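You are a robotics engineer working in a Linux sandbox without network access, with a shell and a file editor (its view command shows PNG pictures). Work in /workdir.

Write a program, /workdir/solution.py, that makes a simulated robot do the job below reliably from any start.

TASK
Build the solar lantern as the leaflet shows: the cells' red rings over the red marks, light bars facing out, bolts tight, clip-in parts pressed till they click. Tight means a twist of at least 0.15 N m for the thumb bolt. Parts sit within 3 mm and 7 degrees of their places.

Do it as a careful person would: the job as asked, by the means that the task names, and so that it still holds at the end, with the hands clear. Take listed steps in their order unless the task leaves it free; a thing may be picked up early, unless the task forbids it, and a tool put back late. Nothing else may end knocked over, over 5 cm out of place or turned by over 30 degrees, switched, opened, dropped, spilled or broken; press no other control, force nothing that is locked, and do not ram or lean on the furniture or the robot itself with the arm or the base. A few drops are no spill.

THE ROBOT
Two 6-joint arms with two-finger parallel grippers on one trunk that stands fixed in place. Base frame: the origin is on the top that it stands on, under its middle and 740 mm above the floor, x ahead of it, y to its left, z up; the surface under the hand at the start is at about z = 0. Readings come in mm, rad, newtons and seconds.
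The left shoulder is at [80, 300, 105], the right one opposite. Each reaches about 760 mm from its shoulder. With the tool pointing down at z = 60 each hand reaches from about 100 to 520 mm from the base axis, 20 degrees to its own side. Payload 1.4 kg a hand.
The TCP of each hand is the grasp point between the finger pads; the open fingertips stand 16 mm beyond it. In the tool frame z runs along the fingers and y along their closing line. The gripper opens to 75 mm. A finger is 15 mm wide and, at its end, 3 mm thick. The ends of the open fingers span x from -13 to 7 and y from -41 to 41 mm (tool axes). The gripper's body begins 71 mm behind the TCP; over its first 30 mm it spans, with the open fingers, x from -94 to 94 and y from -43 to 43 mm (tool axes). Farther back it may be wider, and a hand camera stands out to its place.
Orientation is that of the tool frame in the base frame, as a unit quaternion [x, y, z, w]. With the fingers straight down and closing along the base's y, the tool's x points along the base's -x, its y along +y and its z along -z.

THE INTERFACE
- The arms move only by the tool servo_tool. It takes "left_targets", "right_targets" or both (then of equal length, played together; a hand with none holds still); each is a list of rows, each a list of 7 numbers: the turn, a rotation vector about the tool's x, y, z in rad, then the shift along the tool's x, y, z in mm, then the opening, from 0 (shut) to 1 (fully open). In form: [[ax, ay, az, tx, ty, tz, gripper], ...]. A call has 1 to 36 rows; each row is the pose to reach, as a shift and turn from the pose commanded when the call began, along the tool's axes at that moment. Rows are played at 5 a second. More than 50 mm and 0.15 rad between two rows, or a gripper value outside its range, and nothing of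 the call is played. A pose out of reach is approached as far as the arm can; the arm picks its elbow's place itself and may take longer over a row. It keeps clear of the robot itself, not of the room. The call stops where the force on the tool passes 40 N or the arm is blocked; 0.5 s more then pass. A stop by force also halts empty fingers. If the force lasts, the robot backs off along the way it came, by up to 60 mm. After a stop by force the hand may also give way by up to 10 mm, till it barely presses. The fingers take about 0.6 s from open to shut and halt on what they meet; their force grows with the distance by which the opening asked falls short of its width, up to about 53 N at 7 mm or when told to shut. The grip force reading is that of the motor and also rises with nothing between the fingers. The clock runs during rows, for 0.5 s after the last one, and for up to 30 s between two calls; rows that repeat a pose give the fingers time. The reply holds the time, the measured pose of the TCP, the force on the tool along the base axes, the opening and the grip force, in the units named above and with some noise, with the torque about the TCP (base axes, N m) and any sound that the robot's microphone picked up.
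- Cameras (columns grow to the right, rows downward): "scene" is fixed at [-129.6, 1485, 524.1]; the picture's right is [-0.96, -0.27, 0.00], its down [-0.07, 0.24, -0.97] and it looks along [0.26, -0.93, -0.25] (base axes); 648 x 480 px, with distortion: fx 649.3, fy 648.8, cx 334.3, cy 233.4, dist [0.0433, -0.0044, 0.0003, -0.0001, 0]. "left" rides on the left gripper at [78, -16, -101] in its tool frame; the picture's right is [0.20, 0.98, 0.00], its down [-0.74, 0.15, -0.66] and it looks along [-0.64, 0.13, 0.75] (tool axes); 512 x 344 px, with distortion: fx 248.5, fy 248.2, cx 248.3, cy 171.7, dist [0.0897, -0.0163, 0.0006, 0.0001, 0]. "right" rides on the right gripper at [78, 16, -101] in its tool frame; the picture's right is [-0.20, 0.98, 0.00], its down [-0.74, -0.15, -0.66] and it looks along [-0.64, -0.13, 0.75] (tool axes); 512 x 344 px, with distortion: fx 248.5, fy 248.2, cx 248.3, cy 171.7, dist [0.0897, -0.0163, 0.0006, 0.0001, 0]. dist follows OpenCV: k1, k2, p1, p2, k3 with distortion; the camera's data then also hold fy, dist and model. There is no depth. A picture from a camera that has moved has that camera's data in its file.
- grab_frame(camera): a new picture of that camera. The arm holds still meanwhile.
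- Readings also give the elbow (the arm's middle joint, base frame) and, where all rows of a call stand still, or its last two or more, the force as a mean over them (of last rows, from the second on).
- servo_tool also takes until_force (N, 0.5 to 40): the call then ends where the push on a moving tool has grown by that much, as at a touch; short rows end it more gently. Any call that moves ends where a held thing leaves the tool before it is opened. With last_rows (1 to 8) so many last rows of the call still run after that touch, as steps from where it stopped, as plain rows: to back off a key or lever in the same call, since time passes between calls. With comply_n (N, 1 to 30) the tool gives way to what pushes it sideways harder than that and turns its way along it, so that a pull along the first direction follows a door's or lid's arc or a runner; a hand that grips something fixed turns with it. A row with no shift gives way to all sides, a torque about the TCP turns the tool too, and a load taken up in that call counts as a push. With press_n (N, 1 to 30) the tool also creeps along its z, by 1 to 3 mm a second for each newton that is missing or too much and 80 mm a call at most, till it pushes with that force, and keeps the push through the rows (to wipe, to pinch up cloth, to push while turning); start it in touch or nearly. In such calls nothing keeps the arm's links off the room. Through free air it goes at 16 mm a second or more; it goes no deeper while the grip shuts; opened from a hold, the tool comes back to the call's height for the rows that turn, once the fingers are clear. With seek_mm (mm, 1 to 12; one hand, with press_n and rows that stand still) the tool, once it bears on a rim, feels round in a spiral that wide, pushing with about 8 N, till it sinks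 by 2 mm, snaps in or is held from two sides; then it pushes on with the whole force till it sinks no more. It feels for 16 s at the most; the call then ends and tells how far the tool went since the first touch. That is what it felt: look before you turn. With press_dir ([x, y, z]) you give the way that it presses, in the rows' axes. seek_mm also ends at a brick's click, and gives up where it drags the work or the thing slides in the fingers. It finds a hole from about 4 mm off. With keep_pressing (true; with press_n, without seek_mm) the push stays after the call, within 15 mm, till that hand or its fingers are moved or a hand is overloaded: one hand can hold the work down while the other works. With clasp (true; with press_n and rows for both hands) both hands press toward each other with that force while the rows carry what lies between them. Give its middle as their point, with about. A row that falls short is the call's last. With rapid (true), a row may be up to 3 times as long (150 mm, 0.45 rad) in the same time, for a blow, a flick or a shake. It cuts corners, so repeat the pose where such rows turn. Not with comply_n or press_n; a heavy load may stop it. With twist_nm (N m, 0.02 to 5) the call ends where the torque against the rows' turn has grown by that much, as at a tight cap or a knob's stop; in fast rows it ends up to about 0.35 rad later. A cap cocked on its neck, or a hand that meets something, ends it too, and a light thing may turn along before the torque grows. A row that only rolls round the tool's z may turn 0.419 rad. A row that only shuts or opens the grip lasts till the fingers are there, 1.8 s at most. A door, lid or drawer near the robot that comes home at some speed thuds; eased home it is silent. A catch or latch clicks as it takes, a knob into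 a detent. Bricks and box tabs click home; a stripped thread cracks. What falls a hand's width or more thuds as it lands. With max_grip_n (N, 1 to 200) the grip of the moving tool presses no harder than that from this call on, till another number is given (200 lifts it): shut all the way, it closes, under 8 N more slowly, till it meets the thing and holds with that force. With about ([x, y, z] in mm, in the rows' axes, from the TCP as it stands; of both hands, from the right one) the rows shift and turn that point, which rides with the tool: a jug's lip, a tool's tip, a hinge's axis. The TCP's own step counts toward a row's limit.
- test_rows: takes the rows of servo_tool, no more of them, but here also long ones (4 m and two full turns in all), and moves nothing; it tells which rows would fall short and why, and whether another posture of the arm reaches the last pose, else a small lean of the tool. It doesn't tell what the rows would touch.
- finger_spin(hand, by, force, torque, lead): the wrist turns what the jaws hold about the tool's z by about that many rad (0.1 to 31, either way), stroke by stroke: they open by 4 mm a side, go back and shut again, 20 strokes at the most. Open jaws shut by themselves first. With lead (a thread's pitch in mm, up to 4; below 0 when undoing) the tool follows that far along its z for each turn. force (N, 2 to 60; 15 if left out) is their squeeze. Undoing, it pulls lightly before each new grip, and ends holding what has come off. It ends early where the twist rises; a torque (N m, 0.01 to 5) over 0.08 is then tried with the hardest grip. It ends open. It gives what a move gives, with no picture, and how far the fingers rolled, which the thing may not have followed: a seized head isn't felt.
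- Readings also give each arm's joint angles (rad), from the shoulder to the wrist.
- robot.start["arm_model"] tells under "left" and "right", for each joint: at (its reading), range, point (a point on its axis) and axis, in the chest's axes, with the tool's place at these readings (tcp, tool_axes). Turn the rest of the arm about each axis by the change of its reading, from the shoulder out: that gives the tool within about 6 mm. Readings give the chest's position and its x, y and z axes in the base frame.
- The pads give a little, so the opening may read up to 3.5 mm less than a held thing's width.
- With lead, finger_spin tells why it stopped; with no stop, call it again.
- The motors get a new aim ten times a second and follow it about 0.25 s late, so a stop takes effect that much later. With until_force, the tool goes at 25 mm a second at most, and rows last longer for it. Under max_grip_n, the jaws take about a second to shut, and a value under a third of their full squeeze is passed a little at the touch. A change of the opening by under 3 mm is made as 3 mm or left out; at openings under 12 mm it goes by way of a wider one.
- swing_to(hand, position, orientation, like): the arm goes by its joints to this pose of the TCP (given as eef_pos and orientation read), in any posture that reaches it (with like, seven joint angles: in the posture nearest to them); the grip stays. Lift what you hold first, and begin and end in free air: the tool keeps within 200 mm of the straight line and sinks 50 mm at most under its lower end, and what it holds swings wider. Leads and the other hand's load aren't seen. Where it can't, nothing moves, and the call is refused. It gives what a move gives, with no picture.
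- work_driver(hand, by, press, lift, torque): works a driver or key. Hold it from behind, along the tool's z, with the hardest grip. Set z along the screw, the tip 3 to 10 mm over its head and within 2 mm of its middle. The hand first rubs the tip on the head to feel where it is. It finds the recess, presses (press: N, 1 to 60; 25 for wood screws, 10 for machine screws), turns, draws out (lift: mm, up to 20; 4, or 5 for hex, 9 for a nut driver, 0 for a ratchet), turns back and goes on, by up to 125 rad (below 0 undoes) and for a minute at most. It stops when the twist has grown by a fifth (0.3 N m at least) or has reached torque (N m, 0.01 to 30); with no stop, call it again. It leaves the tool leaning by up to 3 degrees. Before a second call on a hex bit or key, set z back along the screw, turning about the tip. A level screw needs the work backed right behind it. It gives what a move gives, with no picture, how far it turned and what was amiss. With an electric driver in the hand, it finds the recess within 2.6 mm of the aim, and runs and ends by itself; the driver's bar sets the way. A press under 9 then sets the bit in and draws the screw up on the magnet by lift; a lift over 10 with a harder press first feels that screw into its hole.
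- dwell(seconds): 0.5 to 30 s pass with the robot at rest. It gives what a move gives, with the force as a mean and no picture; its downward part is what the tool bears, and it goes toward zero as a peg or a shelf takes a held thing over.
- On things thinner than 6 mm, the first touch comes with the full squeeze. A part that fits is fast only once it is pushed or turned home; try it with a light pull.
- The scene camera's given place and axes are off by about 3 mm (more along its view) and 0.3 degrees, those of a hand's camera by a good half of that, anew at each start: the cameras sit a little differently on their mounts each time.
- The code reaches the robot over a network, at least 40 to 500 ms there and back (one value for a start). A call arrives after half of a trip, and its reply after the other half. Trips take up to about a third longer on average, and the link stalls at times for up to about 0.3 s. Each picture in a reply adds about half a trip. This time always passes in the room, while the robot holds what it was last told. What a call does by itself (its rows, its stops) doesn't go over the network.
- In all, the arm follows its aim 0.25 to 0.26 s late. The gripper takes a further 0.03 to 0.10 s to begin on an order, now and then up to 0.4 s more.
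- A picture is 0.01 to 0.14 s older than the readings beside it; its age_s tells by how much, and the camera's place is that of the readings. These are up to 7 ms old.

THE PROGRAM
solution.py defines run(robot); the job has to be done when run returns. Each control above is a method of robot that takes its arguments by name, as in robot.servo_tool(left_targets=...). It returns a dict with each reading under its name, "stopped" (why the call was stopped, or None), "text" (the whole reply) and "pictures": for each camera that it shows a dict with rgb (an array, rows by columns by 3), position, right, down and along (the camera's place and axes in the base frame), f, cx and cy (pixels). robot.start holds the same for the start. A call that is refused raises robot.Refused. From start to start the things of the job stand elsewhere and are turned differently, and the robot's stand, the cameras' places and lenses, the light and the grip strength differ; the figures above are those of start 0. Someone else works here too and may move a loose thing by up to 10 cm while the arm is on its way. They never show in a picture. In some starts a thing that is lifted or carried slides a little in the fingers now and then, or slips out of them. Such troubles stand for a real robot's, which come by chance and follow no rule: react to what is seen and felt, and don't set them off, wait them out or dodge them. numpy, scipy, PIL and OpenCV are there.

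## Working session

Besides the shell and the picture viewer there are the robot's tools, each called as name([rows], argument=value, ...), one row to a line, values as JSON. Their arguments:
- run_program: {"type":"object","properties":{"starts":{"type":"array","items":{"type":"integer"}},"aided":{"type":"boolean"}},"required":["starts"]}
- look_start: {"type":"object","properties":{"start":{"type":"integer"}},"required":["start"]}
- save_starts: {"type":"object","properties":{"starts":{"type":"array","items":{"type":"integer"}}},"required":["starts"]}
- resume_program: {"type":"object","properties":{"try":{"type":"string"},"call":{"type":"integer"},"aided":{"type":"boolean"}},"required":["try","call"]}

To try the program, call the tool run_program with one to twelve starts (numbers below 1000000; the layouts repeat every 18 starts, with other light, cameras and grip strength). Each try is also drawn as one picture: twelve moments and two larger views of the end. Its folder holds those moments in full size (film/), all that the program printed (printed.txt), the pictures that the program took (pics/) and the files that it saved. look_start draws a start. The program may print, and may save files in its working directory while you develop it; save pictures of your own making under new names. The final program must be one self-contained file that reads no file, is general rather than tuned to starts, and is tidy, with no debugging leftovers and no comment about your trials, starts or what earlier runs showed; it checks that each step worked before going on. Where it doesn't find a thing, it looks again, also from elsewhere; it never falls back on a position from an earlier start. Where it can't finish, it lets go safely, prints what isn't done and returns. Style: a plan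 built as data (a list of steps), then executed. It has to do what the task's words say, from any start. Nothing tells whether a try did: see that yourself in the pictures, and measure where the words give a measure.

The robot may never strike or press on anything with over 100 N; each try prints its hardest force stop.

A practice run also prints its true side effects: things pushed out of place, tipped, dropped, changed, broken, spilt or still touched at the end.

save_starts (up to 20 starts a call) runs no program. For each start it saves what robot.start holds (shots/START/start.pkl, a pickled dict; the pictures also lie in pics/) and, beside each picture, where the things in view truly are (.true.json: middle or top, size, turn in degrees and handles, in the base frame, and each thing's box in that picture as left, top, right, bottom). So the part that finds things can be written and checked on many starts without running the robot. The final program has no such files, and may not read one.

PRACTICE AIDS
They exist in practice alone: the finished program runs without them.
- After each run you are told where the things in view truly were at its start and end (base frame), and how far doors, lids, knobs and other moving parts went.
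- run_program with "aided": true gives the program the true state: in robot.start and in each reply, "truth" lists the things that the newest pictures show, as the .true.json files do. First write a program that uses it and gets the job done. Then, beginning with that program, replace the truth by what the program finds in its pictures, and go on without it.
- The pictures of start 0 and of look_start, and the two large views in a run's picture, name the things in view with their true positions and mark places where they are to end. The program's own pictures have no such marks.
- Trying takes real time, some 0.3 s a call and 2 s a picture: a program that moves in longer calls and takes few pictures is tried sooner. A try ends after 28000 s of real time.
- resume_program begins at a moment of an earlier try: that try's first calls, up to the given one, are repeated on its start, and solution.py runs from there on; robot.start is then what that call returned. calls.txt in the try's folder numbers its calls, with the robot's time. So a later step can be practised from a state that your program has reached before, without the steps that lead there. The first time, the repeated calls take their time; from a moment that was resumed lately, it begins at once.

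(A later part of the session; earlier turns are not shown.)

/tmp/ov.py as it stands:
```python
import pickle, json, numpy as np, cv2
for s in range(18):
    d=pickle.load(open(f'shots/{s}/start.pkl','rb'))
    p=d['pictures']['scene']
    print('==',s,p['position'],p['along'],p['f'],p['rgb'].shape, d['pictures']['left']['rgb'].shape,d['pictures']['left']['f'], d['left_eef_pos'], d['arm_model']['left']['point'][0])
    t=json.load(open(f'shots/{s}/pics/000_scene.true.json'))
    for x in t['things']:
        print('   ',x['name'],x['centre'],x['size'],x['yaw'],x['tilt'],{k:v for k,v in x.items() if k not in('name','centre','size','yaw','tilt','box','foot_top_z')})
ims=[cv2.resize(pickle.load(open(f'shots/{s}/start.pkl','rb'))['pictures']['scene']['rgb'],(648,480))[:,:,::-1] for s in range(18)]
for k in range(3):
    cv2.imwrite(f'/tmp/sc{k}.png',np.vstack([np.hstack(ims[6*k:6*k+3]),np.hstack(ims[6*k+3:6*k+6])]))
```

run_program(starts=[1,2,3,4,5,6,7,8,9,10], aided=true)

```text
start 1: the program ran to its end; ended at 877 s after 427 calls; force stops 0; side effects: none; picture: runs/023_start1/film.png
truly, at the start (base frame, mm): lantern foot middle [282.0, -100.0, 10.0], turned 101.0 degrees; dimmer board middle [260.0, 216.0, 37.0], turned -95.0 degrees; lantern deck middle [423.0, 264.0, 20.0], turned -80.0 degrees; light bar middle [367.0, -120.0, 29.0], turned -90.0 degrees; light bar middle [367.0, -162.0, 29.0], turned -90.0 degrees; light bar middle [367.0, -204.0, 29.0], turned -90.0 degrees; light bar middle [367.0, -246.0, 29.0], turned -90.0 degrees; lantern globe middle [155.0, 73.0, 37.0], turned 25.0 degrees; mirror disc middle [359.0, -319.0, 9.0], turned 177.0 degrees; lantern pillar middle [437.0, -100.0, 54.0], turned -80.0 degrees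; lantern pillar middle [445.0, -147.0, 54.0], turned -80.0 degrees; lantern roof middle [510.0, 188.0, 8.0], turned -92.0 degrees; lantern cell middle [252.0, 293.0, 16.0], turned -95.0 degrees; lantern cell middle [288.0, 290.0, 16.0], turned 85.0 degrees; dimmer knob middle [277.0, -280.0, 8.0], turned 42.0 degrees; port stopper middle [208.0, -18.0, 6.0], turned -86.0 degrees
truly, at the end (base frame, mm): lantern foot middle [282.0, -100.0, 10.0], turned 101.0 degrees; lantern deck middle [282.0, -100.0, 35.0], turned 100.0 degrees; lamp core middle [282.0, -100.0, 59.0], turned 100.0 degrees; light bar middle [293.0, -98.0, 70.0], turned 100.0 degrees; light bar middle [280.0, -88.0, 70.0], turned -170.0 degrees; light bar middle [271.0, -101.0, 70.0], turned -80.0 degrees; light bar middle [282.0, -236.0, 2.0], turned 4.0 degrees; lantern globe middle [155.0, 73.0, 37.0], turned 25.0 degrees; mirror disc middle [359.0, -319.0, 9.0], turned 177.0 degrees; lantern pillar middle [437.0, -100.0, 54.0], turned -80.0 degrees; lantern pillar middle [445.0, -147.0, 54.0], turned -80.0 degrees; lantern roof middle [510.0, 188.0, 8.0], turned -92.0 degrees; dimmer knob middle [274.0, -62.0, 44.0], turned 127.0 degrees; thumb bolt middle [455.0, -197.0, 74.0], turned -80.0 degrees; thumb bolt middle [464.0, -249.0, 74.0], turned -80.0 degrees; wide solar panel middle [336.0, 286.0, 22.0], turned -95.0 degrees
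port stopper: no way to the stopper; trying again
light bar 3: the bar does not sit right; trying again
light bar 3: the fingers missed the bar; trying again
light bar 4: the bar does not lie in the fingers as planned; trying again
light bar 4: the bar does not lie in the fingers as planned; trying again
light bar 4: the bar does not lie in the fingers as planned; trying again
light bar 4: the bar is not where it was; trying again
Stopped: no hand can bring the bar to its place
Not done: light bar 4, globe, mirror disc, pillar 1, pillar 2, roof, thumb bolt 1, thumb bolt 2, tightening thumb bolt 1, tightening thumb bolt 2, solar panel, handle

start 2: the program ran to its end; ended at 836 s after 458 calls; force stops 0; side effects: none; picture: runs/023_start2/film.png
truly, at the start (base frame, mm): lantern foot middle [380.0, 12.0, 10.0], turned 96.0 degrees; dimmer board middle [232.0, 219.0, 37.0], turned -92.0 degrees; lantern deck middle [382.0, 273.0, 20.0], turned -90.0 degrees; light bar middle [404.0, -160.0, 29.0], turned -90.0 degrees; light bar middle [404.0, -202.0, 29.0], turned -90.0 degrees; light bar middle [404.0, -244.0, 29.0], turned -90.0 degrees; light bar middle [404.0, -286.0, 29.0], turned -90.0 degrees; lantern globe middle [233.0, -179.0, 37.0], turned 76.0 degrees; mirror disc middle [332.0, -315.0, 9.0], turned 169.0 degrees; lantern pillar middle [492.0, -113.0, 54.0], turned -91.0 degrees; lantern pillar middle [491.0, -161.0, 54.0], turned -91.0 degrees; lantern roof middle [501.0, 150.0, 8.0], turned -88.0 degrees; lantern cell middle [221.0, 296.0, 16.0], turned -92.0 degrees; lantern cell middle [257.0, 294.0, 16.0], turned 88.0 degrees; dimmer knob middle [446.0, 21.0, 8.0], turned 119.0 degrees; port stopper middle [269.0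, 85.0, 6.0], turned -17.0 degrees
truly, at the end (base frame, mm): lantern foot middle [352.0, 30.0, 10.0], turned -19.0 degrees; lantern deck middle [352.0, 30.0, 35.0], turned -19.0 degrees; lamp core middle [351.0, 30.0, 59.0], turned 161.0 degrees; light bar middle [348.0, 20.0, 70.0], turned -19.0 degrees; light bar middle [330.0, 61.0, 37.0], turned 88.0 degrees; light bar middle [403.0, -286.0, 29.0], turned -90.0 degrees; lantern globe middle [233.0, -179.0, 37.0], turned 76.0 degrees; mirror disc middle [332.0, -315.0, 9.0], turned 169.0 degrees; lantern pillar middle [492.0, -113.0, 54.0], turned -91.0 degrees; lantern roof middle [501.0, 150.0, 8.0], turned -88.0 degrees; port stopper middle [316.0, 43.0, 37.0], turned 161.0 degrees; thumb bolt middle [492.0, -212.0, 74.0], turned -91.0 degrees; thumb bolt middle [491.0, -264.0, 74.0], turned -91.0 degrees; wide solar panel middle [305.0, 292.0, 22.0], turned -92.0 degrees; lantern handle middle [233.0, 5.0, 7.0], turned -41.0 degrees; green torch shell middle [358.0, -401.0, 11.0], turned -2.0 degrees
port stopper: the stopper is not where it was; trying again
light bar 3: the bar is not in its place; trying again
Stopped: the bar is not to be found
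Not done: light bar 3, light bar 4, globe, mirror disc, pillar 1, pillar 2, roof, thumb bolt 1, thumb bolt 2, tightening thumb bolt 1, tightening thumb bolt 2, solar panel, handle

start 3: the program ran to its end; ended at 688 s after 390 calls; force stops 0; side effects: none; picture: runs/023_start3/film.png
truly, at the start (base frame, mm): lantern foot middle [328.0, -99.0, 10.0], turned -167.0 degrees; dimmer board middle [257.0, 109.0, 37.0], turned -92.0 degrees; lantern deck middle [412.0, 170.0, 20.0], turned -88.0 degrees; lamp core middle [190.0, -77.0, 19.0], turned -72.0 degrees; light bar middle [336.0, -197.0, 29.0], turned -97.0 degrees; light bar middle [332.0, -239.0, 29.0], turned -97.0 degrees; light bar middle [327.0, -281.0, 29.0], turned -97.0 degrees; light bar middle [322.0, -322.0, 29.0], turned -97.0 degrees; lantern globe middle [333.0, -410.0, 37.0], turned 34.0 degrees; mirror disc middle [456.0, -4.0, 9.0], turned -53.0 degrees; lantern pillar middle [482.0, -216.0, 54.0], turned -95.0 degrees; lantern pillar middle [477.0, -264.0, 54.0], turned -95.0 degrees; lantern roof middle [505.0, 133.0, 8.0], turned -89.0 degrees; lantern cell middle [246.0, 185.0, 16.0], turned -92.0 degrees; lantern cell middle [282.0, 184.0, 16.0], turned 88.0 degrees; dimmer knob middle [189.0, 5.0, 8.0], turned 141.0 degrees
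truly, at the end (base frame, mm): lantern foot middle [291.0, -45.0, 10.0], turned -40.0 degrees; lantern deck middle [290.0, -45.0, 35.0], turned -40.0 degrees; lamp core middle [290.0, -45.0, 59.0], turned -40.0 degrees; light bar middle [283.0, -53.0, 70.0], turned -40.0 degrees; light bar middle [298.0, -52.0, 70.0], turned 50.0 degrees; light bar middle [211.0, -209.0, 2.0], turned 88.0 degrees; light bar middle [323.0, -322.0, 29.0], turned -96.0 degrees; lantern globe middle [333.0, -410.0, 37.0], turned 34.0 degrees; mirror disc middle [456.0, -4.0, 9.0], turned -53.0 degrees; lantern pillar middle [482.0, -216.0, 54.0], turned -95.0 degrees; lantern pillar middle [477.0, -264.0, 54.0], turned -95.0 degrees; lantern roof middle [505.0, 133.0, 8.0], turned -89.0 degrees; dimmer knob middle [320.0, -70.0, 44.0], turned -6.0 degrees; port stopper middle [261.0, -21.0, 37.0], turned 140.0 degrees; thumb bolt middle [473.0, -315.0, 74.0], turned -95.0 degrees; thumb bolt middle [468.0, -366.0, 74.0], turned -95.0 degrees
light bar 3: the bar does not lie in the fingers as planned; trying again
light bar 3: the bar does not lie in the fingers as planned; trying again
light bar 3: the bar does not lie in the fingers as planned; trying again
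light bar 3: the bar is not where it was; trying again
Stopped: no hand can bring the bar to its place
Not done: light bar 3, light bar 4, globe, mirror disc, pillar 1, pillar 2, roof, thumb bolt 1, thumb bolt 2, tightening thumb bolt 1, tightening thumb bolt 2, solar panel, handle

start 4: the program ran to its end; ended at 802 s after 421 calls; force stops 0; side effects: none; picture: runs/023_start4/film.png
truly, at the start (base frame, mm): lantern foot middle [308.0, -71.0, 10.0], turned -28.0 degrees; dimmer board middle [217.0, 139.0, 37.0], turned -122.0 degrees; lantern deck middle [428.0, 118.0, 20.0], turned -92.0 degrees; lamp core middle [217.0, -223.0, 19.0], turned 69.0 degrees; light bar middle [370.0, -186.0, 29.0], turned -90.0 degrees; light bar middle [369.0, -228.0, 29.0], turned -90.0 degrees; light bar middle [369.0, -270.0, 29.0], turned -90.0 degrees; light bar middle [369.0, -312.0, 29.0], turned -90.0 degrees; lantern globe middle [97.0, -119.0, 37.0], turned -162.0 degrees; lantern pillar middle [478.0, -142.0, 54.0], turned -90.0 degrees; lantern pillar middle [477.0, -190.0, 54.0], turned -90.0 degrees; lantern roof middle [509.0, 105.0, 8.0], turned -90.0 degrees; lantern cell middle [246.0, 211.0, 16.0], turned -122.0 degrees; dimmer knob middle [453.0, -350.0, 8.0], turned 58.0 degrees; port stopper middle [445.0, 245.0, 6.0], turned 37.0 degrees; thumb bolt middle [478.0, -241.0, 74.0], turned -90.0 degrees
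truly, at the end (base frame, mm): lantern foot middle [319.0, -43.0, 10.0], turned -80.0 degrees; lantern deck middle [319.0, -43.0, 35.0], turned -80.0 degrees; lamp core middle [319.0, -43.0, 59.0], turned 99.0 degrees; light bar middle [308.0, -45.0, 70.0], turned -80.0 degrees; light bar middle [381.0, -63.0, 2.0], turned 72.0 degrees; light bar middle [369.0, -270.0, 29.0], turned -90.0 degrees; light bar middle [369.0, -313.0, 29.0], turned -89.0 degrees; mirror disc middle [177.0, -85.0, 9.0], turned -56.0 degrees; lantern pillar middle [478.0, -142.0, 54.0], turned -90.0 degrees; lantern pillar middle [477.0, -190.0, 54.0], turned -90.0 degrees; lantern roof middle [509.0, 105.0, 8.0], turned -90.0 degrees; dimmer knob middle [325.0, -80.0, 44.0], turned 23.0 degrees; port stopper middle [312.0, -6.0, 37.0], turned 101.0 degrees; thumb bolt middle [478.0, -241.0, 74.0], turned -90.0 degrees; thumb bolt middle [478.0, -293.0, 74.0], turned -90.0 degrees; wide solar panel middle [317.0, 167.0, 22.0], turned -122.0 degrees
deck: the deck lies the other way round; trying again
light bar 2: the bar does not lie in the fingers as planned; trying again
light bar 2: the bar does not sit right; trying again
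light bar 2: the fingers missed the bar; trying again
Stopped: no hand can bring the bar to its place
Not done: light bar 2, light bar 3, light bar 4, globe, mirror disc, pillar 1, pillar 2, roof, thumb bolt 1, thumb bolt 2, tightening thumb bolt 1, tightening thumb bolt 2, solar panel, handle

start 5: the program ran to its end; ended at 1211 s after 750 calls; force stops 0; side effects: ln panel is still touched; picture: runs/023_start5/film.png
truly, at the start (base frame, mm): lantern foot middle [421.0, 96.0, 10.0], turned 151.0 degrees; dimmer board middle [288.0, 326.0, 37.0], turned -85.0 degrees; lantern deck middle [241.0, 94.0, 20.0], turned -135.0 degrees; lamp core middle [398.0, 204.0, 19.0], turned 130.0 degrees; light bar middle [391.0, -43.0, 29.0], turned -102.0 degrees; light bar middle [383.0, -84.0, 29.0], turned -102.0 degrees; light bar middle [374.0, -126.0, 29.0], turned -102.0 degrees; light bar middle [366.0, -167.0, 29.0], turned -102.0 degrees; lantern globe middle [93.0, -104.0, 37.0], turned 87.0 degrees; mirror disc middle [280.0, -109.0, 9.0], turned -155.0 degrees; lantern pillar middle [499.0, -1.0, 54.0], turned -96.0 degrees; lantern pillar middle [494.0, -48.0, 54.0], turned -96.0 degrees; lantern roof middle [488.0, 250.0, 8.0], turned -106.0 degrees; lantern cell middle [267.0, 401.0, 16.0], turned -85.0 degrees; lantern cell middle [303.0, 404.0, 16.0], turned 95.0 degrees; dimmer knob middle [426.0, 418.0, 8.0], turned -160.0 degrees
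truly, at the end (base frame, mm): lantern foot middle [237.0, -41.0, 10.0], turned 39.0 degrees; lantern deck middle [237.0, -41.0, 35.0], turned 39.0 degrees; lamp core middle [237.0, -40.0, 59.0], turned -51.0 degrees; light bar middle [244.0, -49.0, 70.0], turned 40.0 degrees; light bar middle [245.0, -33.0, 70.0], turned 130.0 degrees; light bar middle [229.0, -32.0, 70.0], turned -141.0 degrees; light bar middle [228.0, -47.0, 70.0], turned -51.0 degrees; lantern globe middle [237.0, -41.0, 72.0], turned 123.0 degrees; mirror disc middle [238.0, -41.0, 109.0], turned 14.0 degrees; lantern pillar middle [190.0, -79.0, 79.0], turned -126.0 degrees; lantern pillar middle [283.0, -3.0, 79.0], turned -141.0 degrees; lantern roof middle [237.0, -41.0, 126.0], turned 39.0 degrees; dimmer knob middle [266.0, -17.0, 44.0], turned 111.0 degrees; port stopper middle [207.0, -65.0, 37.0], turned -141.0 degrees; thumb bolt middle [191.0, -79.0, 81.0], turned -23.0 degrees; thumb bolt middle [284.0, -3.0, 81.0], turned 27.0 degrees
solar panel: the panel does not sit right; trying again
solar panel: the panel does not lie in the fingers as planned; trying again
Stopped: there is no place to put the panel down
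Not done: solar panel, handle

start 6: the program ran to its end; ended at 1431 s after 843 calls; force stops 0; side effects: none; picture: runs/023_start6/film.png
truly, at the start (base frame, mm): lantern foot middle [319.0, -64.0, 10.0], turned -124.0 degrees; dimmer board middle [265.0, 94.0, 37.0], turned -90.0 degrees; lantern deck middle [427.0, 146.0, 20.0], turned -93.0 degrees; lamp core middle [405.0, -405.0, 19.0], turned 68.0 degrees; light bar middle [398.0, -187.0, 29.0], turned -99.0 degrees; light bar middle [391.0, -228.0, 29.0], turned -99.0 degrees; light bar middle [384.0, -270.0, 29.0], turned -99.0 degrees; light bar middle [377.0, -311.0, 29.0], turned -99.0 degrees; lantern globe middle [204.0, -92.0, 37.0], turned -7.0 degrees; mirror disc middle [237.0, -203.0, 9.0], turned -4.0 degrees; lantern pillar middle [481.0, -191.0, 54.0], turned -95.0 degrees; lantern pillar middle [477.0, -239.0, 54.0], turned -95.0 degrees; lantern roof middle [505.0, 91.0, 8.0], turned -89.0 degrees; lantern cell middle [251.0, 170.0, 16.0], turned -90.0 degrees; lantern cell middle [287.0, 170.0, 16.0], turned 90.0 degrees; dimmer knob middle [316.0, -206.0, 8.0], turned 25.0 degrees
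truly, at the end (base frame, mm): lantern foot middle [318.0, -64.0, 10.0], turned -125.0 degrees; lantern deck middle [318.0, -64.0, 35.0], turned -125.0 degrees; lamp core middle [318.0, -64.0, 59.0], turned 145.0 degrees; light bar middle [309.0, -57.0, 70.0], turned -125.0 degrees; light bar middle [312.0, -73.0, 70.0], turned -35.0 degrees; light bar middle [327.0, -70.0, 70.0], turned 55.0 degrees; light bar middle [324.0, -55.0, 70.0], turned 145.0 degrees; lantern globe middle [318.0, -64.0, 72.0], turned 31.0 degrees; mirror disc middle [319.0, -64.0, 109.0], turned -82.0 degrees; lantern pillar middle [353.0, -15.0, 79.0], turned -35.0 degrees; lantern pillar middle [284.0, -113.0, 79.0], turned 70.0 degrees; lantern roof middle [318.0, -64.0, 126.0], turned -125.0 degrees; dimmer knob middle [296.0, -95.0, 44.0], turned 74.0 degrees; thumb bolt middle [353.0, -15.0, 81.0], turned 66.0 degrees; thumb bolt middle [284.0, -113.0, 81.0], turned -5.0 degrees; wide solar panel middle [318.0, -64.0, 133.0], turned -125.0 degrees
port stopper: the stopper is not where it was; trying again
light bar 2: the bar does not lie in the fingers as planned; trying again
light bar 2: the bar does not lie in the fingers as planned; trying again
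light bar 3: the bar does not lie in the fingers as planned; trying again
The lantern is built.

start 7: the program ran to its end; ended at 346 s after 182 calls; force stops 0; side effects: none; picture: runs/023_start7/film.png
truly, at the start (base frame, mm): lantern foot middle [270.0, -19.0, 10.0], turned -6.0 degrees; lantern deck middle [413.0, 129.0, 20.0], turned -84.0 degrees; lamp core middle [540.0, -279.0, 19.0], turned -22.0 degrees; light bar middle [290.0, -105.0, 29.0], turned -76.0 degrees; light bar middle [300.0, -146.0, 29.0], turned -76.0 degrees; light bar middle [310.0, -187.0, 29.0], turned -76.0 degrees; light bar middle [320.0, -228.0, 29.0], turned -76.0 degrees; lantern globe middle [415.0, -10.0, 37.0], turned -49.0 degrees; mirror disc middle [135.0, -224.0, 9.0], turned 174.0 degrees; lantern pillar middle [441.0, -111.0, 54.0], turned -92.0 degrees; lantern pillar middle [439.0, -159.0, 54.0], turned -92.0 degrees; lantern roof middle [506.0, 229.0, 8.0], turned -88.0 degrees; dimmer knob middle [377.0, -90.0, 8.0], turned 74.0 degrees; port stopper middle [243.0, 392.0, 6.0], turned 61.0 degrees; thumb bolt middle [439.0, -210.0, 74.0], turned -92.0 degrees; thumb bolt middle [437.0, -262.0, 74.0], turned -92.0 degrees
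truly, at the end (base frame, mm): lantern foot middle [288.0, 28.0, 10.0], turned 20.0 degrees; dimmer board middle [324.0, 41.0, 29.0], turned -160.0 degrees; lantern deck middle [288.0, 28.0, 35.0], turned 20.0 degrees; lamp core middle [540.0, -279.0, 19.0], turned -22.0 degrees; light bar middle [290.0, -105.0, 29.0], turned -76.0 degrees; light bar middle [300.0, -146.0, 29.0], turned -76.0 degrees; light bar middle [310.0, -187.0, 29.0], turned -76.0 degrees; light bar middle [320.0, -228.0, 29.0], turned -76.0 degrees; lantern globe middle [415.0, -10.0, 37.0], turned -49.0 degrees; mirror disc middle [135.0, -224.0, 9.0], turned 174.0 degrees; lantern pillar middle [441.0, -111.0, 54.0], turned -92.0 degrees; lantern pillar middle [439.0, -159.0, 54.0], turned -92.0 degrees; lantern roof middle [506.0, 229.0, 8.0], turned -88.0 degrees; dimmer knob middle [377.0, -90.0, 8.0], turned 74.0 degrees; port stopper middle [243.0, 392.0, 6.0], turned 61.0 degrees; thumb bolt middle [439.0, -210.0, 74.0], turned -92.0 degrees
second cell: no way to the cell; trying again
Stopped: no hand can bring the stopper to its place
Not done: port stopper, dimmer knob, lamp core, light bar 1, light bar 2, light bar 3, light bar 4, globe, mirror disc, pillar 1, pillar 2, roof, thumb bolt 1, thumb bolt 2, tightening thumb bolt 1, tightening thumb bolt 2, solar panel, handle

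start 8: the program ran to its end; ended at 570 s after 288 calls; force stops 0; side effects: none; picture: runs/023_start8/film.png
truly, at the start (base frame, mm): lantern foot middle [195.0, -160.0, 10.0], turned -173.0 degrees; dimmer board middle [188.0, 114.0, 37.0], turned -76.0 degrees; lantern deck middle [380.0, 201.0, 20.0], turned -112.0 degrees; light bar middle [379.0, -108.0, 29.0], turned -95.0 degrees; light bar middle [375.0, -149.0, 29.0], turned -95.0 degrees; light bar middle [371.0, -191.0, 29.0], turned -95.0 degrees; light bar middle [367.0, -233.0, 29.0], turned -95.0 degrees; mirror disc middle [320.0, -315.0, 9.0], turned 2.0 degrees; lantern pillar middle [495.0, -105.0, 54.0], turned -103.0 degrees; lantern pillar middle [484.0, -152.0, 54.0], turned -103.0 degrees; lantern roof middle [506.0, 191.0, 8.0], turned -88.0 degrees; lantern cell middle [157.0, 184.0, 16.0], turned -76.0 degrees; lantern cell middle [191.0, 193.0, 16.0], turned 104.0 degrees; dimmer knob middle [462.0, 7.0, 8.0], turned -22.0 degrees; port stopper middle [311.0, 354.0, 6.0], turned -102.0 degrees; thumb bolt middle [473.0, -202.0, 74.0], turned -103.0 degrees
truly, at the end (base frame, mm): lantern foot middle [294.0, -52.0, 10.0], turned -80.0 degrees; lantern deck middle [294.0, -51.0, 35.0], turned -80.0 degrees; lamp core middle [244.0, -259.0, 19.0], turned -36.0 degrees; light bar middle [379.0, -108.0, 29.0], turned -95.0 degrees; light bar middle [375.0, -149.0, 29.0], turned -95.0 degrees; light bar middle [371.0, -191.0, 29.0], turned -95.0 degrees; light bar middle [367.0, -233.0, 29.0], turned -95.0 degrees; lantern globe middle [177.0, -33.0, 37.0], turned -167.0 degrees; mirror disc middle [320.0, -315.0, 9.0], turned 2.0 degrees; lantern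 pillar middle [484.0, -152.0, 54.0], turned -103.0 degrees; lantern roof middle [506.0, 191.0, 8.0], turned -88.0 degrees; port stopper middle [289.0, -24.0, 41.0], turned 107.0 degrees; thumb bolt middle [473.0, -202.0, 74.0], turned -103.0 degrees; thumb bolt middle [461.0, -252.0, 74.0], turned -103.0 degrees; wide solar panel middle [238.0, 204.0, 22.0], turned -76.0 degrees; lantern handle middle [378.0, 36.0, 7.0], turned -134.0 degrees
port stopper: the stopper does not sit right; trying again
port stopper: the stopper is not where it was; trying again
port stopper: the stopper is not where it was; trying again
Stopped: the stopper is not to be found
Not done: port stopper, dimmer knob, lamp core, light bar 1, light bar 2, light bar 3, light bar 4, globe, mirror disc, pillar 1, pillar 2, roof, thumb bolt 1, thumb bolt 2, tightening thumb bolt 1, tightening thumb bolt 2, solar panel, handle

start 9: the program ran to its end; ended at 163 s after 58 calls; force stops 0; side effects: none; picture: runs/023_start9/film.png
truly, at the start (base frame, mm): lantern foot middle [365.0, 296.0, 10.0], turned 157.0 degrees; dimmer board middle [265.0, 494.0, 37.0], turned -90.0 degrees; lantern deck middle [416.0, 613.0, 20.0], turned -82.0 degrees; lamp core middle [173.0, 419.0, 19.0], turned -19.0 degrees; light bar middle [322.0, 132.0, 29.0], turned -64.0 degrees; light bar middle [340.0, 94.0, 29.0], turned -64.0 degrees; light bar middle [359.0, 56.0, 29.0], turned -64.0 degrees; light bar middle [378.0, 19.0, 29.0], turned -64.0 degrees; lantern globe middle [136.0, 41.0, 37.0], turned 23.0 degrees; mirror disc middle [222.0, 124.0, 9.0], turned 48.0 degrees; lantern pillar middle [458.0, 192.0, 54.0], turned -92.0 degrees; lantern pillar middle [456.0,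 144.0, 54.0], turned -92.0 degrees; lantern roof middle [558.0, 497.0, 8.0], turned -70.0 degrees; lantern cell middle [251.0, 570.0, 16.0], turned -90.0 degrees; lantern cell middle [287.0, 570.0, 16.0], turned 90.0 degrees; dimmer knob middle [401.0, 441.0, 8.0], turned 94.0 degrees
truly, at the end (base frame, mm): lantern foot middle [365.0, 296.0, 10.0], turned 157.0 degrees; dimmer board middle [265.0, 494.0, 37.0], turned -90.0 degrees; lantern deck middle [416.0, 613.0, 20.0], turned -82.0 degrees; lamp core middle [173.0, 419.0, 19.0], turned -19.0 degrees; light bar middle [322.0, 132.0, 29.0], turned -64.0 degrees; light bar middle [340.0, 94.0, 29.0], turned -64.0 degrees; light bar middle [359.0, 56.0, 29.0], turned -64.0 degrees; light bar middle [378.0, 19.0, 29.0], turned -64.0 degrees; lantern globe middle [136.0, 41.0, 37.0], turned 23.0 degrees; mirror disc middle [222.0, 124.0, 9.0], turned 48.0 degrees; lantern pillar middle [458.0, 192.0, 54.0], turned -92.0 degrees; lantern pillar middle [456.0, 144.0, 54.0], turned -92.0 degrees; lantern roof middle [558.0, 497.0, 8.0], turned -70.0 degrees; lantern cell middle [251.0, 570.0, 16.0], turned -90.0 degrees; lantern cell middle [287.0, 570.0, 16.0], turned 90.0 degrees; dimmer knob middle [401.0, 441.0, 8.0], turned 94.0 degrees
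Stopped: the handle is not to be found
Not done: first cell, second cell, dimmer board, deck, port stopper, dimmer knob, lamp core, light bar 1, light bar 2, light bar 3, light bar 4, globe, mirror disc, pillar 1, pillar 2, roof, thumb bolt 1, thumb bolt 2, tightening thumb bolt 1, tightening thumb bolt 2, solar panel, handle

start 10: the program ran to its end; ended at 1253 s after 745 calls; force stops 0; side effects: none; picture: runs/023_start10/film.png
truly, at the start (base frame, mm): lantern foot middle [376.0, 58.0, 10.0], turned -86.0 degrees; dimmer board middle [196.0, 151.0, 37.0], turned -78.0 degrees; lantern deck middle [399.0, 229.0, 20.0], turned -75.0 degrees; lamp core middle [492.0, -270.0, 19.0], turned 143.0 degrees; light bar middle [412.0, -148.0, 29.0], turned -94.0 degrees; light bar middle [409.0, -190.0, 29.0], turned -94.0 degrees; light bar middle [406.0, -232.0, 29.0], turned -94.0 degrees; light bar middle [403.0, -274.0, 29.0], turned -94.0 degrees; lantern globe middle [483.0, 66.0, 37.0], turned -102.0 degrees; mirror disc middle [279.0, -81.0, 9.0], turned 126.0 degrees; lantern pillar middle [500.0, -51.0, 54.0], turned -91.0 degrees; lantern pillar middle [500.0, -99.0, 54.0], turned -91.0 degrees; lantern roof middle [510.0, 188.0, 8.0], turned -92.0 degrees; lantern cell middle [167.0, 222.0, 16.0], turned -78.0 degrees; lantern cell middle [203.0, 230.0, 16.0], turned 102.0 degrees; port stopper middle [208.0, 358.0, 6.0], turned -15.0 degrees
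truly, at the end (base frame, mm): lantern foot middle [324.0, 23.0, 10.0], turned -19.0 degrees; lantern deck middle [323.0, 23.0, 35.0], turned -19.0 degrees; lamp core middle [323.0, 23.0, 59.0], turned -19.0 degrees; light bar middle [326.0, 34.0, 70.0], turned 161.0 degrees; light bar middle [313.0, 26.0, 70.0], turned -108.0 degrees; lantern globe middle [323.0, 23.0, 72.0], turned -135.0 degrees; mirror disc middle [323.0, 23.0, 109.0], turned -5.0 degrees; lantern pillar middle [266.0, 42.0, 79.0], turned -64.0 degrees; lantern pillar middle [380.0, 3.0, 79.0], turned 71.0 degrees; lantern roof middle [323.0, 23.0, 126.0], turned -19.0 degrees; dimmer knob middle [359.0, 10.0, 44.0], turned -158.0 degrees; port stopper middle [287.0, 35.0, 37.0], turned 161.0 degrees; thumb bolt middle [267.0, 42.0, 81.0], turned 43.0 degrees; thumb bolt middle [380.0, 3.0, 81.0], turned 45.0 degrees; wide solar panel middle [323.0, 23.0, 133.0], turned -19.0 degrees; lantern handle middle [323.0, 23.0, 150.0], turned 161.0 degrees
The lantern is built.
```

```bash
cd /workdir; pkill -f "seq 200"; sed -n 30,42p /tmp/mem.log; for s in 1 3; do echo == $s; awk '/before light bar 3/{p=1} p' runs/023_start$s/dbg.txt | egrep -v "STATE" | sed 's/; deck[^;]*//; s/; core[^;]*//; s/foot[^;]*; //' | cut -c1-170 | head -70; done
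```

```text
04:20:16
Mem:            3984        2924        1105          13         157        1059
  RSS %CPU COMMAND
04:21:16
Mem:            3984        2917        1089          13         202        1067
  RSS %CPU COMMAND
== 1
314 take bar right c4.0 w3 | lean 6 x0 o21 c0.6 | lean 6 x0 o15 c1.5 true [367.0, -204.0, 29.0] yaw -90.0 tilt 0 (belief [377. -206.7  29. ] -90) on foot [-118.3 -63.6  2
316 see r bar rack 0.80; bar 0.63 [0.  1.9 -0. -2.6 0.  0.2]
324 see r bar 0.56 [1.7 1.2 -0.1 1.5 -0.6 -0.5]
324 held w 2.0 true [368.0, -204.0, 65.0] yaw -90.0 tilt 2 (belief [379.4 -209.9  64.9] -90) on foot [-118.5 -64.6  65. ]
328 see r bar 0.70
327 see l bar 0.48 [0.4 0.9 -0.8 -0.1 0.2 0.3]
331 see r bar 0.68
330 see l bar 0.57
334 see r bar 0.69 [-9. -0.3 -2.6 -0.2 7.4 -0.7]
333 see l bar 0.53 [7.6 -0.1 -0.4 -0.3 -10.3  2.6]
334 insert doubt 1.21
338 peck [0. 0.] -> [-2. -0.1 28.4 0.2 0.5 0.1] lowest 2.50
341 peck [-0.3 -0. ] -> [-1.3 -0.5 28.6 0.3 0.4 -0.1] lowest 2.50
347 peck [0.3 -1.3] -> [0.5 2.1 1.6 0.4 -0. -0.2] lowest 2.50
347 release [0.5 2.1 1.6 0.4 -0. -0.2]
351 see r deck 0.74 [-1.2 -1.4 0. -0.1 -0. -0.2]; bar 0.76 [-3.5 -0.4 -6.1 0.6 -5.9 -1.3]
352 see l bar 0.60 [-0.5 -2.3 1.9 -2.1 2.3 5.2]
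352 misfit [3.49 -3.10]  true [270.0, -101.0, 70.0] yaw -81.0 tilt 0 (belief [277.1 -101.1  65.7] -76) on foot [1.3 12. 70. ]
352 SETBACK the bar does not sit right
352 take bar right c6.3 w12 | lean 11 x0 o30 c1.1 | lean 12 x15 o24 c2.1 true [270.0, -101.0, 70.0] yaw -81.0 tilt 0 (belief [277.1 -101.1  65.7] -76) on foot [1.3 12. 70
354 see r bar 0.63 [3.9 1.7 2.2 -2.1 4.3 -1. ]
360 SETBACK the fingers missed the bar
360 LOCATE bar [279.8 -103.6  67.5] true [271.0, -101.0, 70.0] yaw -82.0 tilt 0 (belief [279.8 -103.6  67.5] -77) on foot [1.1 11. 70. ]
362 find bar True true [271.0, -101.0, 70.0] yaw -82.0 tilt 0 (belief [279.4 -105.4  70.4] -79) on foot [1.1 11. 70. ]
362 take bar right c5.2 w3 | lean 37 x0 o21 c1.1 | lean 36 x0 o15 c1.4 true [271.0, -101.0, 70.0] yaw -82.0 tilt 0 (belief [279.4 -105.4  70.4] -79) on foot [1.1 11. 70. 
364 see r bar 0.57 [-0.5 2.1 0.5 -0.2 -0.3 -0.1]
373 see r bar 0.58
373 held w 1.8 true [272.0, -102.0, 125.0] yaw -79.0 tilt 2 (belief [281.1 -106.4 125.2] -79) on foot [-0.1 10.2 125. ]
377 see r bar 0.56
376 see l bar 0.60 [-1.7 1.3 0.4 -0.3 1.5 0. ]
380 see r bar 0.51
379 see l bar 0.61
380 insert doubt 0.52
385 peck [0. 0.] -> [0.5 -0.3 0.8 -0.1 -0.2 -0.1] lowest 2.50
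385 release [0.5 -0.3 0.8 -0.1 -0.2 -0.1]
389 see r deck 0.75 [-0.9 -1.4 0.1 -0.1 0. -0.7]; bar 0.66 [-1. -0.5 -0.7 -0.2 -2.1 -0.5]
390 see l bar 0.72
390 misfit [0.24 -0.26]  true [271.0, -101.0, 70.0] yaw -80.0 tilt 0 (belief [279.1 -102.9  70.1] -79) on foot [1.1 11. 70. ]
390 take bar right c4.9 w3 | lean 6 x0 o21 c0.7 | lean 6 x15 o15 c2.4 true [367.0, -246.0, 29.0] yaw -90.0 tilt 0 (belief [377.6 -248.9  29. ] -90) on foot [-159.5 -55.6 
392 see r bar rack 0.83; bar 0.41
400 see r bar 0.55 [-1.9 0.7 -0.6 1.6 1.8 -0.9]
400 held w 2.0 true [366.0, -246.0, 64.0] yaw -90.0 tilt 0 (belief [376.6 -247.7  63.8] -90) on foot [-159.3 -54.6  64. ]
404 see r bar 0.47 [-4.1 0.2 -7.7 0.7 -1.6 -0.1]; foot 0.75
403 see l bar 0.57 [5.9 -0.4 -6.9 -0.2 1.4 0.2]
405 SETBACK the bar does not lie in the fingers as planned
409 see r bar 0.55 [-12.4  0.5 -12.2  0.7 14.  -0.1]; foot 0.74
408 see l bar 0.45 [12.5  0.8 -2.8  0.9 -13.3  0.5]
410 SETBACK the bar does not lie in the fingers as planned
414 see r bar 0.43
413 see l bar 0.40 [-1. -0.6 -7.5 -0.1 2.6 -0.2]
415 SETBACK the bar does not lie in the fingers as planned
415 put aside right bar
415 lay down right c0.4 w3 | - | lean 12 x0 o15 c0.4 [288.1 -269.7  94.8]
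417 see r bar 0.27; bar 0.27
423 see r bar 0.27
423 SETBACK the bar is not where it was
423 LOCATE bar [292.2 -270.4  26. ] true [282.0, -236.0, 2.0] yaw 4.0 tilt 90 (belief [292.2 -270.4  26. ] 30) on foot [-133.5  26.   2. ]
425 find bar True true [282.0, -236.0, 2.0] yaw 4.0 tilt 90 (belief [292. -237.3  1.6] -176) on foot [-133.5  26.   2. ]
425 relay bar
425 NO RELAY
425 relay bar
425 NO RELAY
425 relay bar
425 NO RELAY
425 relay bar
425 NO RELAY
425 TROUBLE no hand can bring the bar to its place
== 3
350 take bar right c4.4 w3 | lean 6 x0 o21 c0.6 | lean 6 x0 o15 c1.9 true [327.0, -281.0, 29.0] yaw -96.0 tilt 0 (belief [323.3 -280.8  29. ] -97) on foot [179.3 -157.6  
352 see r bar rack 0.84; bar 0.61 [-0.9 2.1 0. -2. -0.7 -0.4]
358 see r bar 0.53 [-2.8 0.9 -3.8 1. 10.5 -0.4]
358 held w 2.0 true [329.0, -281.0, 67.0] yaw -97.0 tilt 2 (belief [326.3 -278.8  63.4] -97) on foot [180.8 -156.4  67. ]
364 see r bar 0.48 [-1.4 -0.  1.3 0. -1.1 0.1]
363 see l deck 0.78; bar 0.53 [-0.5 -0.3 0.9 0.2 0.  1.1]
365 SETBACK the bar does not lie in the fingers as planned
369 see r bar 0.48
368 see l deck 0.77 [0.6 1.6 0.2 0.1 0. 0. ]; bar 0.48 [-6.3 -0.6 -5.7 0.  2.5 0.8]
370 SETBACK the bar does not lie in the fingers as planned
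374 see r bar 0.39 [-1.  0.1 -0.8 0.2 0.9 0.1]
373 see l deck 0.80; bar 0.49
377 see r bar 0.42
376 see l bar 0.60 [10.5 -0.4  3.  -0.5 -10.9  0.5]
378 SETBACK the bar does not lie in the fingers as planned
378 put aside right bar
378 lay down right c0.4 w3 | - | lean 5 x0 o15 c0.4 [235.8 -208.7  59.6]
380 see r bar 0.68
386 see r bar 0.34
386 SETBACK the bar is not where it was
386 LOCATE bar [235.3 -210.2  26. ] true [211.0, -209.0, 2.0] yaw 88.0 tilt 90 (belief [235.3 -210.2  26. ] 90) on foot [44.1 -177.1  2. ]
388 find bar True true [211.0, -209.0, 2.0] yaw 88.0 tilt 90 (belief [208.9 -208.3  1.6] 88) on foot [44.1 -177.1  2. ]
388 relay bar
388 NO RELAY
388 relay bar
388 NO RELAY
388 relay bar
388 NO RELAY
388 relay bar
388 NO RELAY
388 TROUBLE no hand can bring the bar to its place
```

```bash
cd /workdir && python3 dev/ov.py 23:1 324 352 4 380; for s in 1 2 3 4 5 6 10; do grep -h "take bar" runs/023_start$s/dbg.txt | cut -c1-85 | sed "s/^/$s: /"; done
```

```text
1: 258 take bar right c3.7 w3 | lean 6 x0 o21 c0.8 | lean 6 x0 o15 c1.0 true [367.0, -12
1: 287 take bar right c4.9 w3 | lean 12 x0 o21 c0.7 | lean 12 x15 o15 c2.3 true [367.0, 
1: 314 take bar right c4.0 w3 | lean 6 x0 o21 c0.6 | lean 6 x0 o15 c1.5 true [367.0, -20
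1: 352 take bar right c6.3 w12 | lean 11 x0 o30 c1.1 | lean 12 x15 o24 c2.1 true [270.0,
1: 362 take bar right c5.2 w3 | lean 37 x0 o21 c1.1 | lean 36 x0 o15 c1.4 true [271.0, -
1: 390 take bar right c4.9 w3 | lean 6 x0 o21 c0.7 | lean 6 x15 o15 c2.4 true [367.0, -2
2: 324 take bar right c3.8 w3 | lean 6 x0 o21 c0.7 | lean 6 x0 o15 c1.2 true [404.0, -16
2: 355 take bar right c5.1 w3 | lean 12 x0 o21 c0.8 | lean 12 x15 o15 c2.8 true [404.0, 
2: 381 take bar right c4.8 w3 | lean 18 x0 o21 c0.7 | lean 18 x0 o15 c1.8 true [403.0, -
3: 283 take bar right c3.7 w3 | lean 6 x0 o21 c0.6 | lean 6 x0 o15 c1.1 true [336.0, -19
3: 320 take bar right c4.5 w3 | lean 6 x0 o21 c0.7 | lean 6 x7 o15 c2.2 true [331.0, -23
3: 350 take bar right c4.4 w3 | lean 6 x0 o21 c0.6 | lean 6 x0 o15 c1.9 true [327.0, -28
4: 304 take bar right c3.6 w3 | lean 6 x0 o21 c0.6 | lean 6 x0 o15 c1.1 true [370.0, -18
4: 331 take bar right c4.2 w3 | lean 12 x0 o21 c0.7 | lean 12 x7 o15 c1.9 true [368.0, -
4: 379 take bar right c4.8 w3 | lean 13 x0 o21 c1.3 | lean 12 x7 o15 c1.9 true [307.0, -
5: 279 take bar right c4.0 w12 | lean 12 x0 o30 c0.7 | lean 12 x7 o24 c1.5 true [391.0, 
5: 319 take bar right c5.0 w3 | lean 6 x0 o21 c0.7 | lean 6 x15 o15 c2.5 true [383.0, -8
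5: 344 take bar right c4.6 w3 | lean 24 x0 o21 c0.7 | lean 24 x0 o15 c1.3 true [375.0, -
5: 372 take bar right c4.8 w3 | lean 12 x0 o21 c0.6 | lean 12 x7 o15 c1.9 true [366.0, -
6: 335 take bar right c3.5 w3 | lean 6 x0 o21 c0.6 | lean 6 x0 o15 c1.0 true [398.0, -18
6: 365 take bar right c4.2 w3 | lean 0 x0 o21 c0.7 | lean 0 x0 o15 c1.6 true [391.0, -22
6: 408 take bar right c4.3 w3 | lean 12 x0 o21 c0.7 | lean 12 x7 o15 c2.1 true [386.0, -
6: 446 take bar right c4.9 w3 | lean 6 x0 o21 c0.6 | lean 6 x15 o15 c2.4 true [380.0, -3
10: 283 take bar right c3.8 w3 | lean 6 x0 o21 c0.7 | lean 6 x0 o15 c1.2 true [412.0, -14
10: 318 take bar right c5.0 w3 | lean 12 x0 o21 c1.1 | lean 12 x7 o15 c2.4 true [409.0, -
10: 357 take bar right c4.6 w3 | lean 12 x0 o21 c0.6 | lean 12 x0 o15 c2.0 true [406.0, -
10: 390 take bar right c4.7 w3 | lean 18 x0 o21 c0.7 | lean 18 x7 o15 c2.1 true [403.0, -
```

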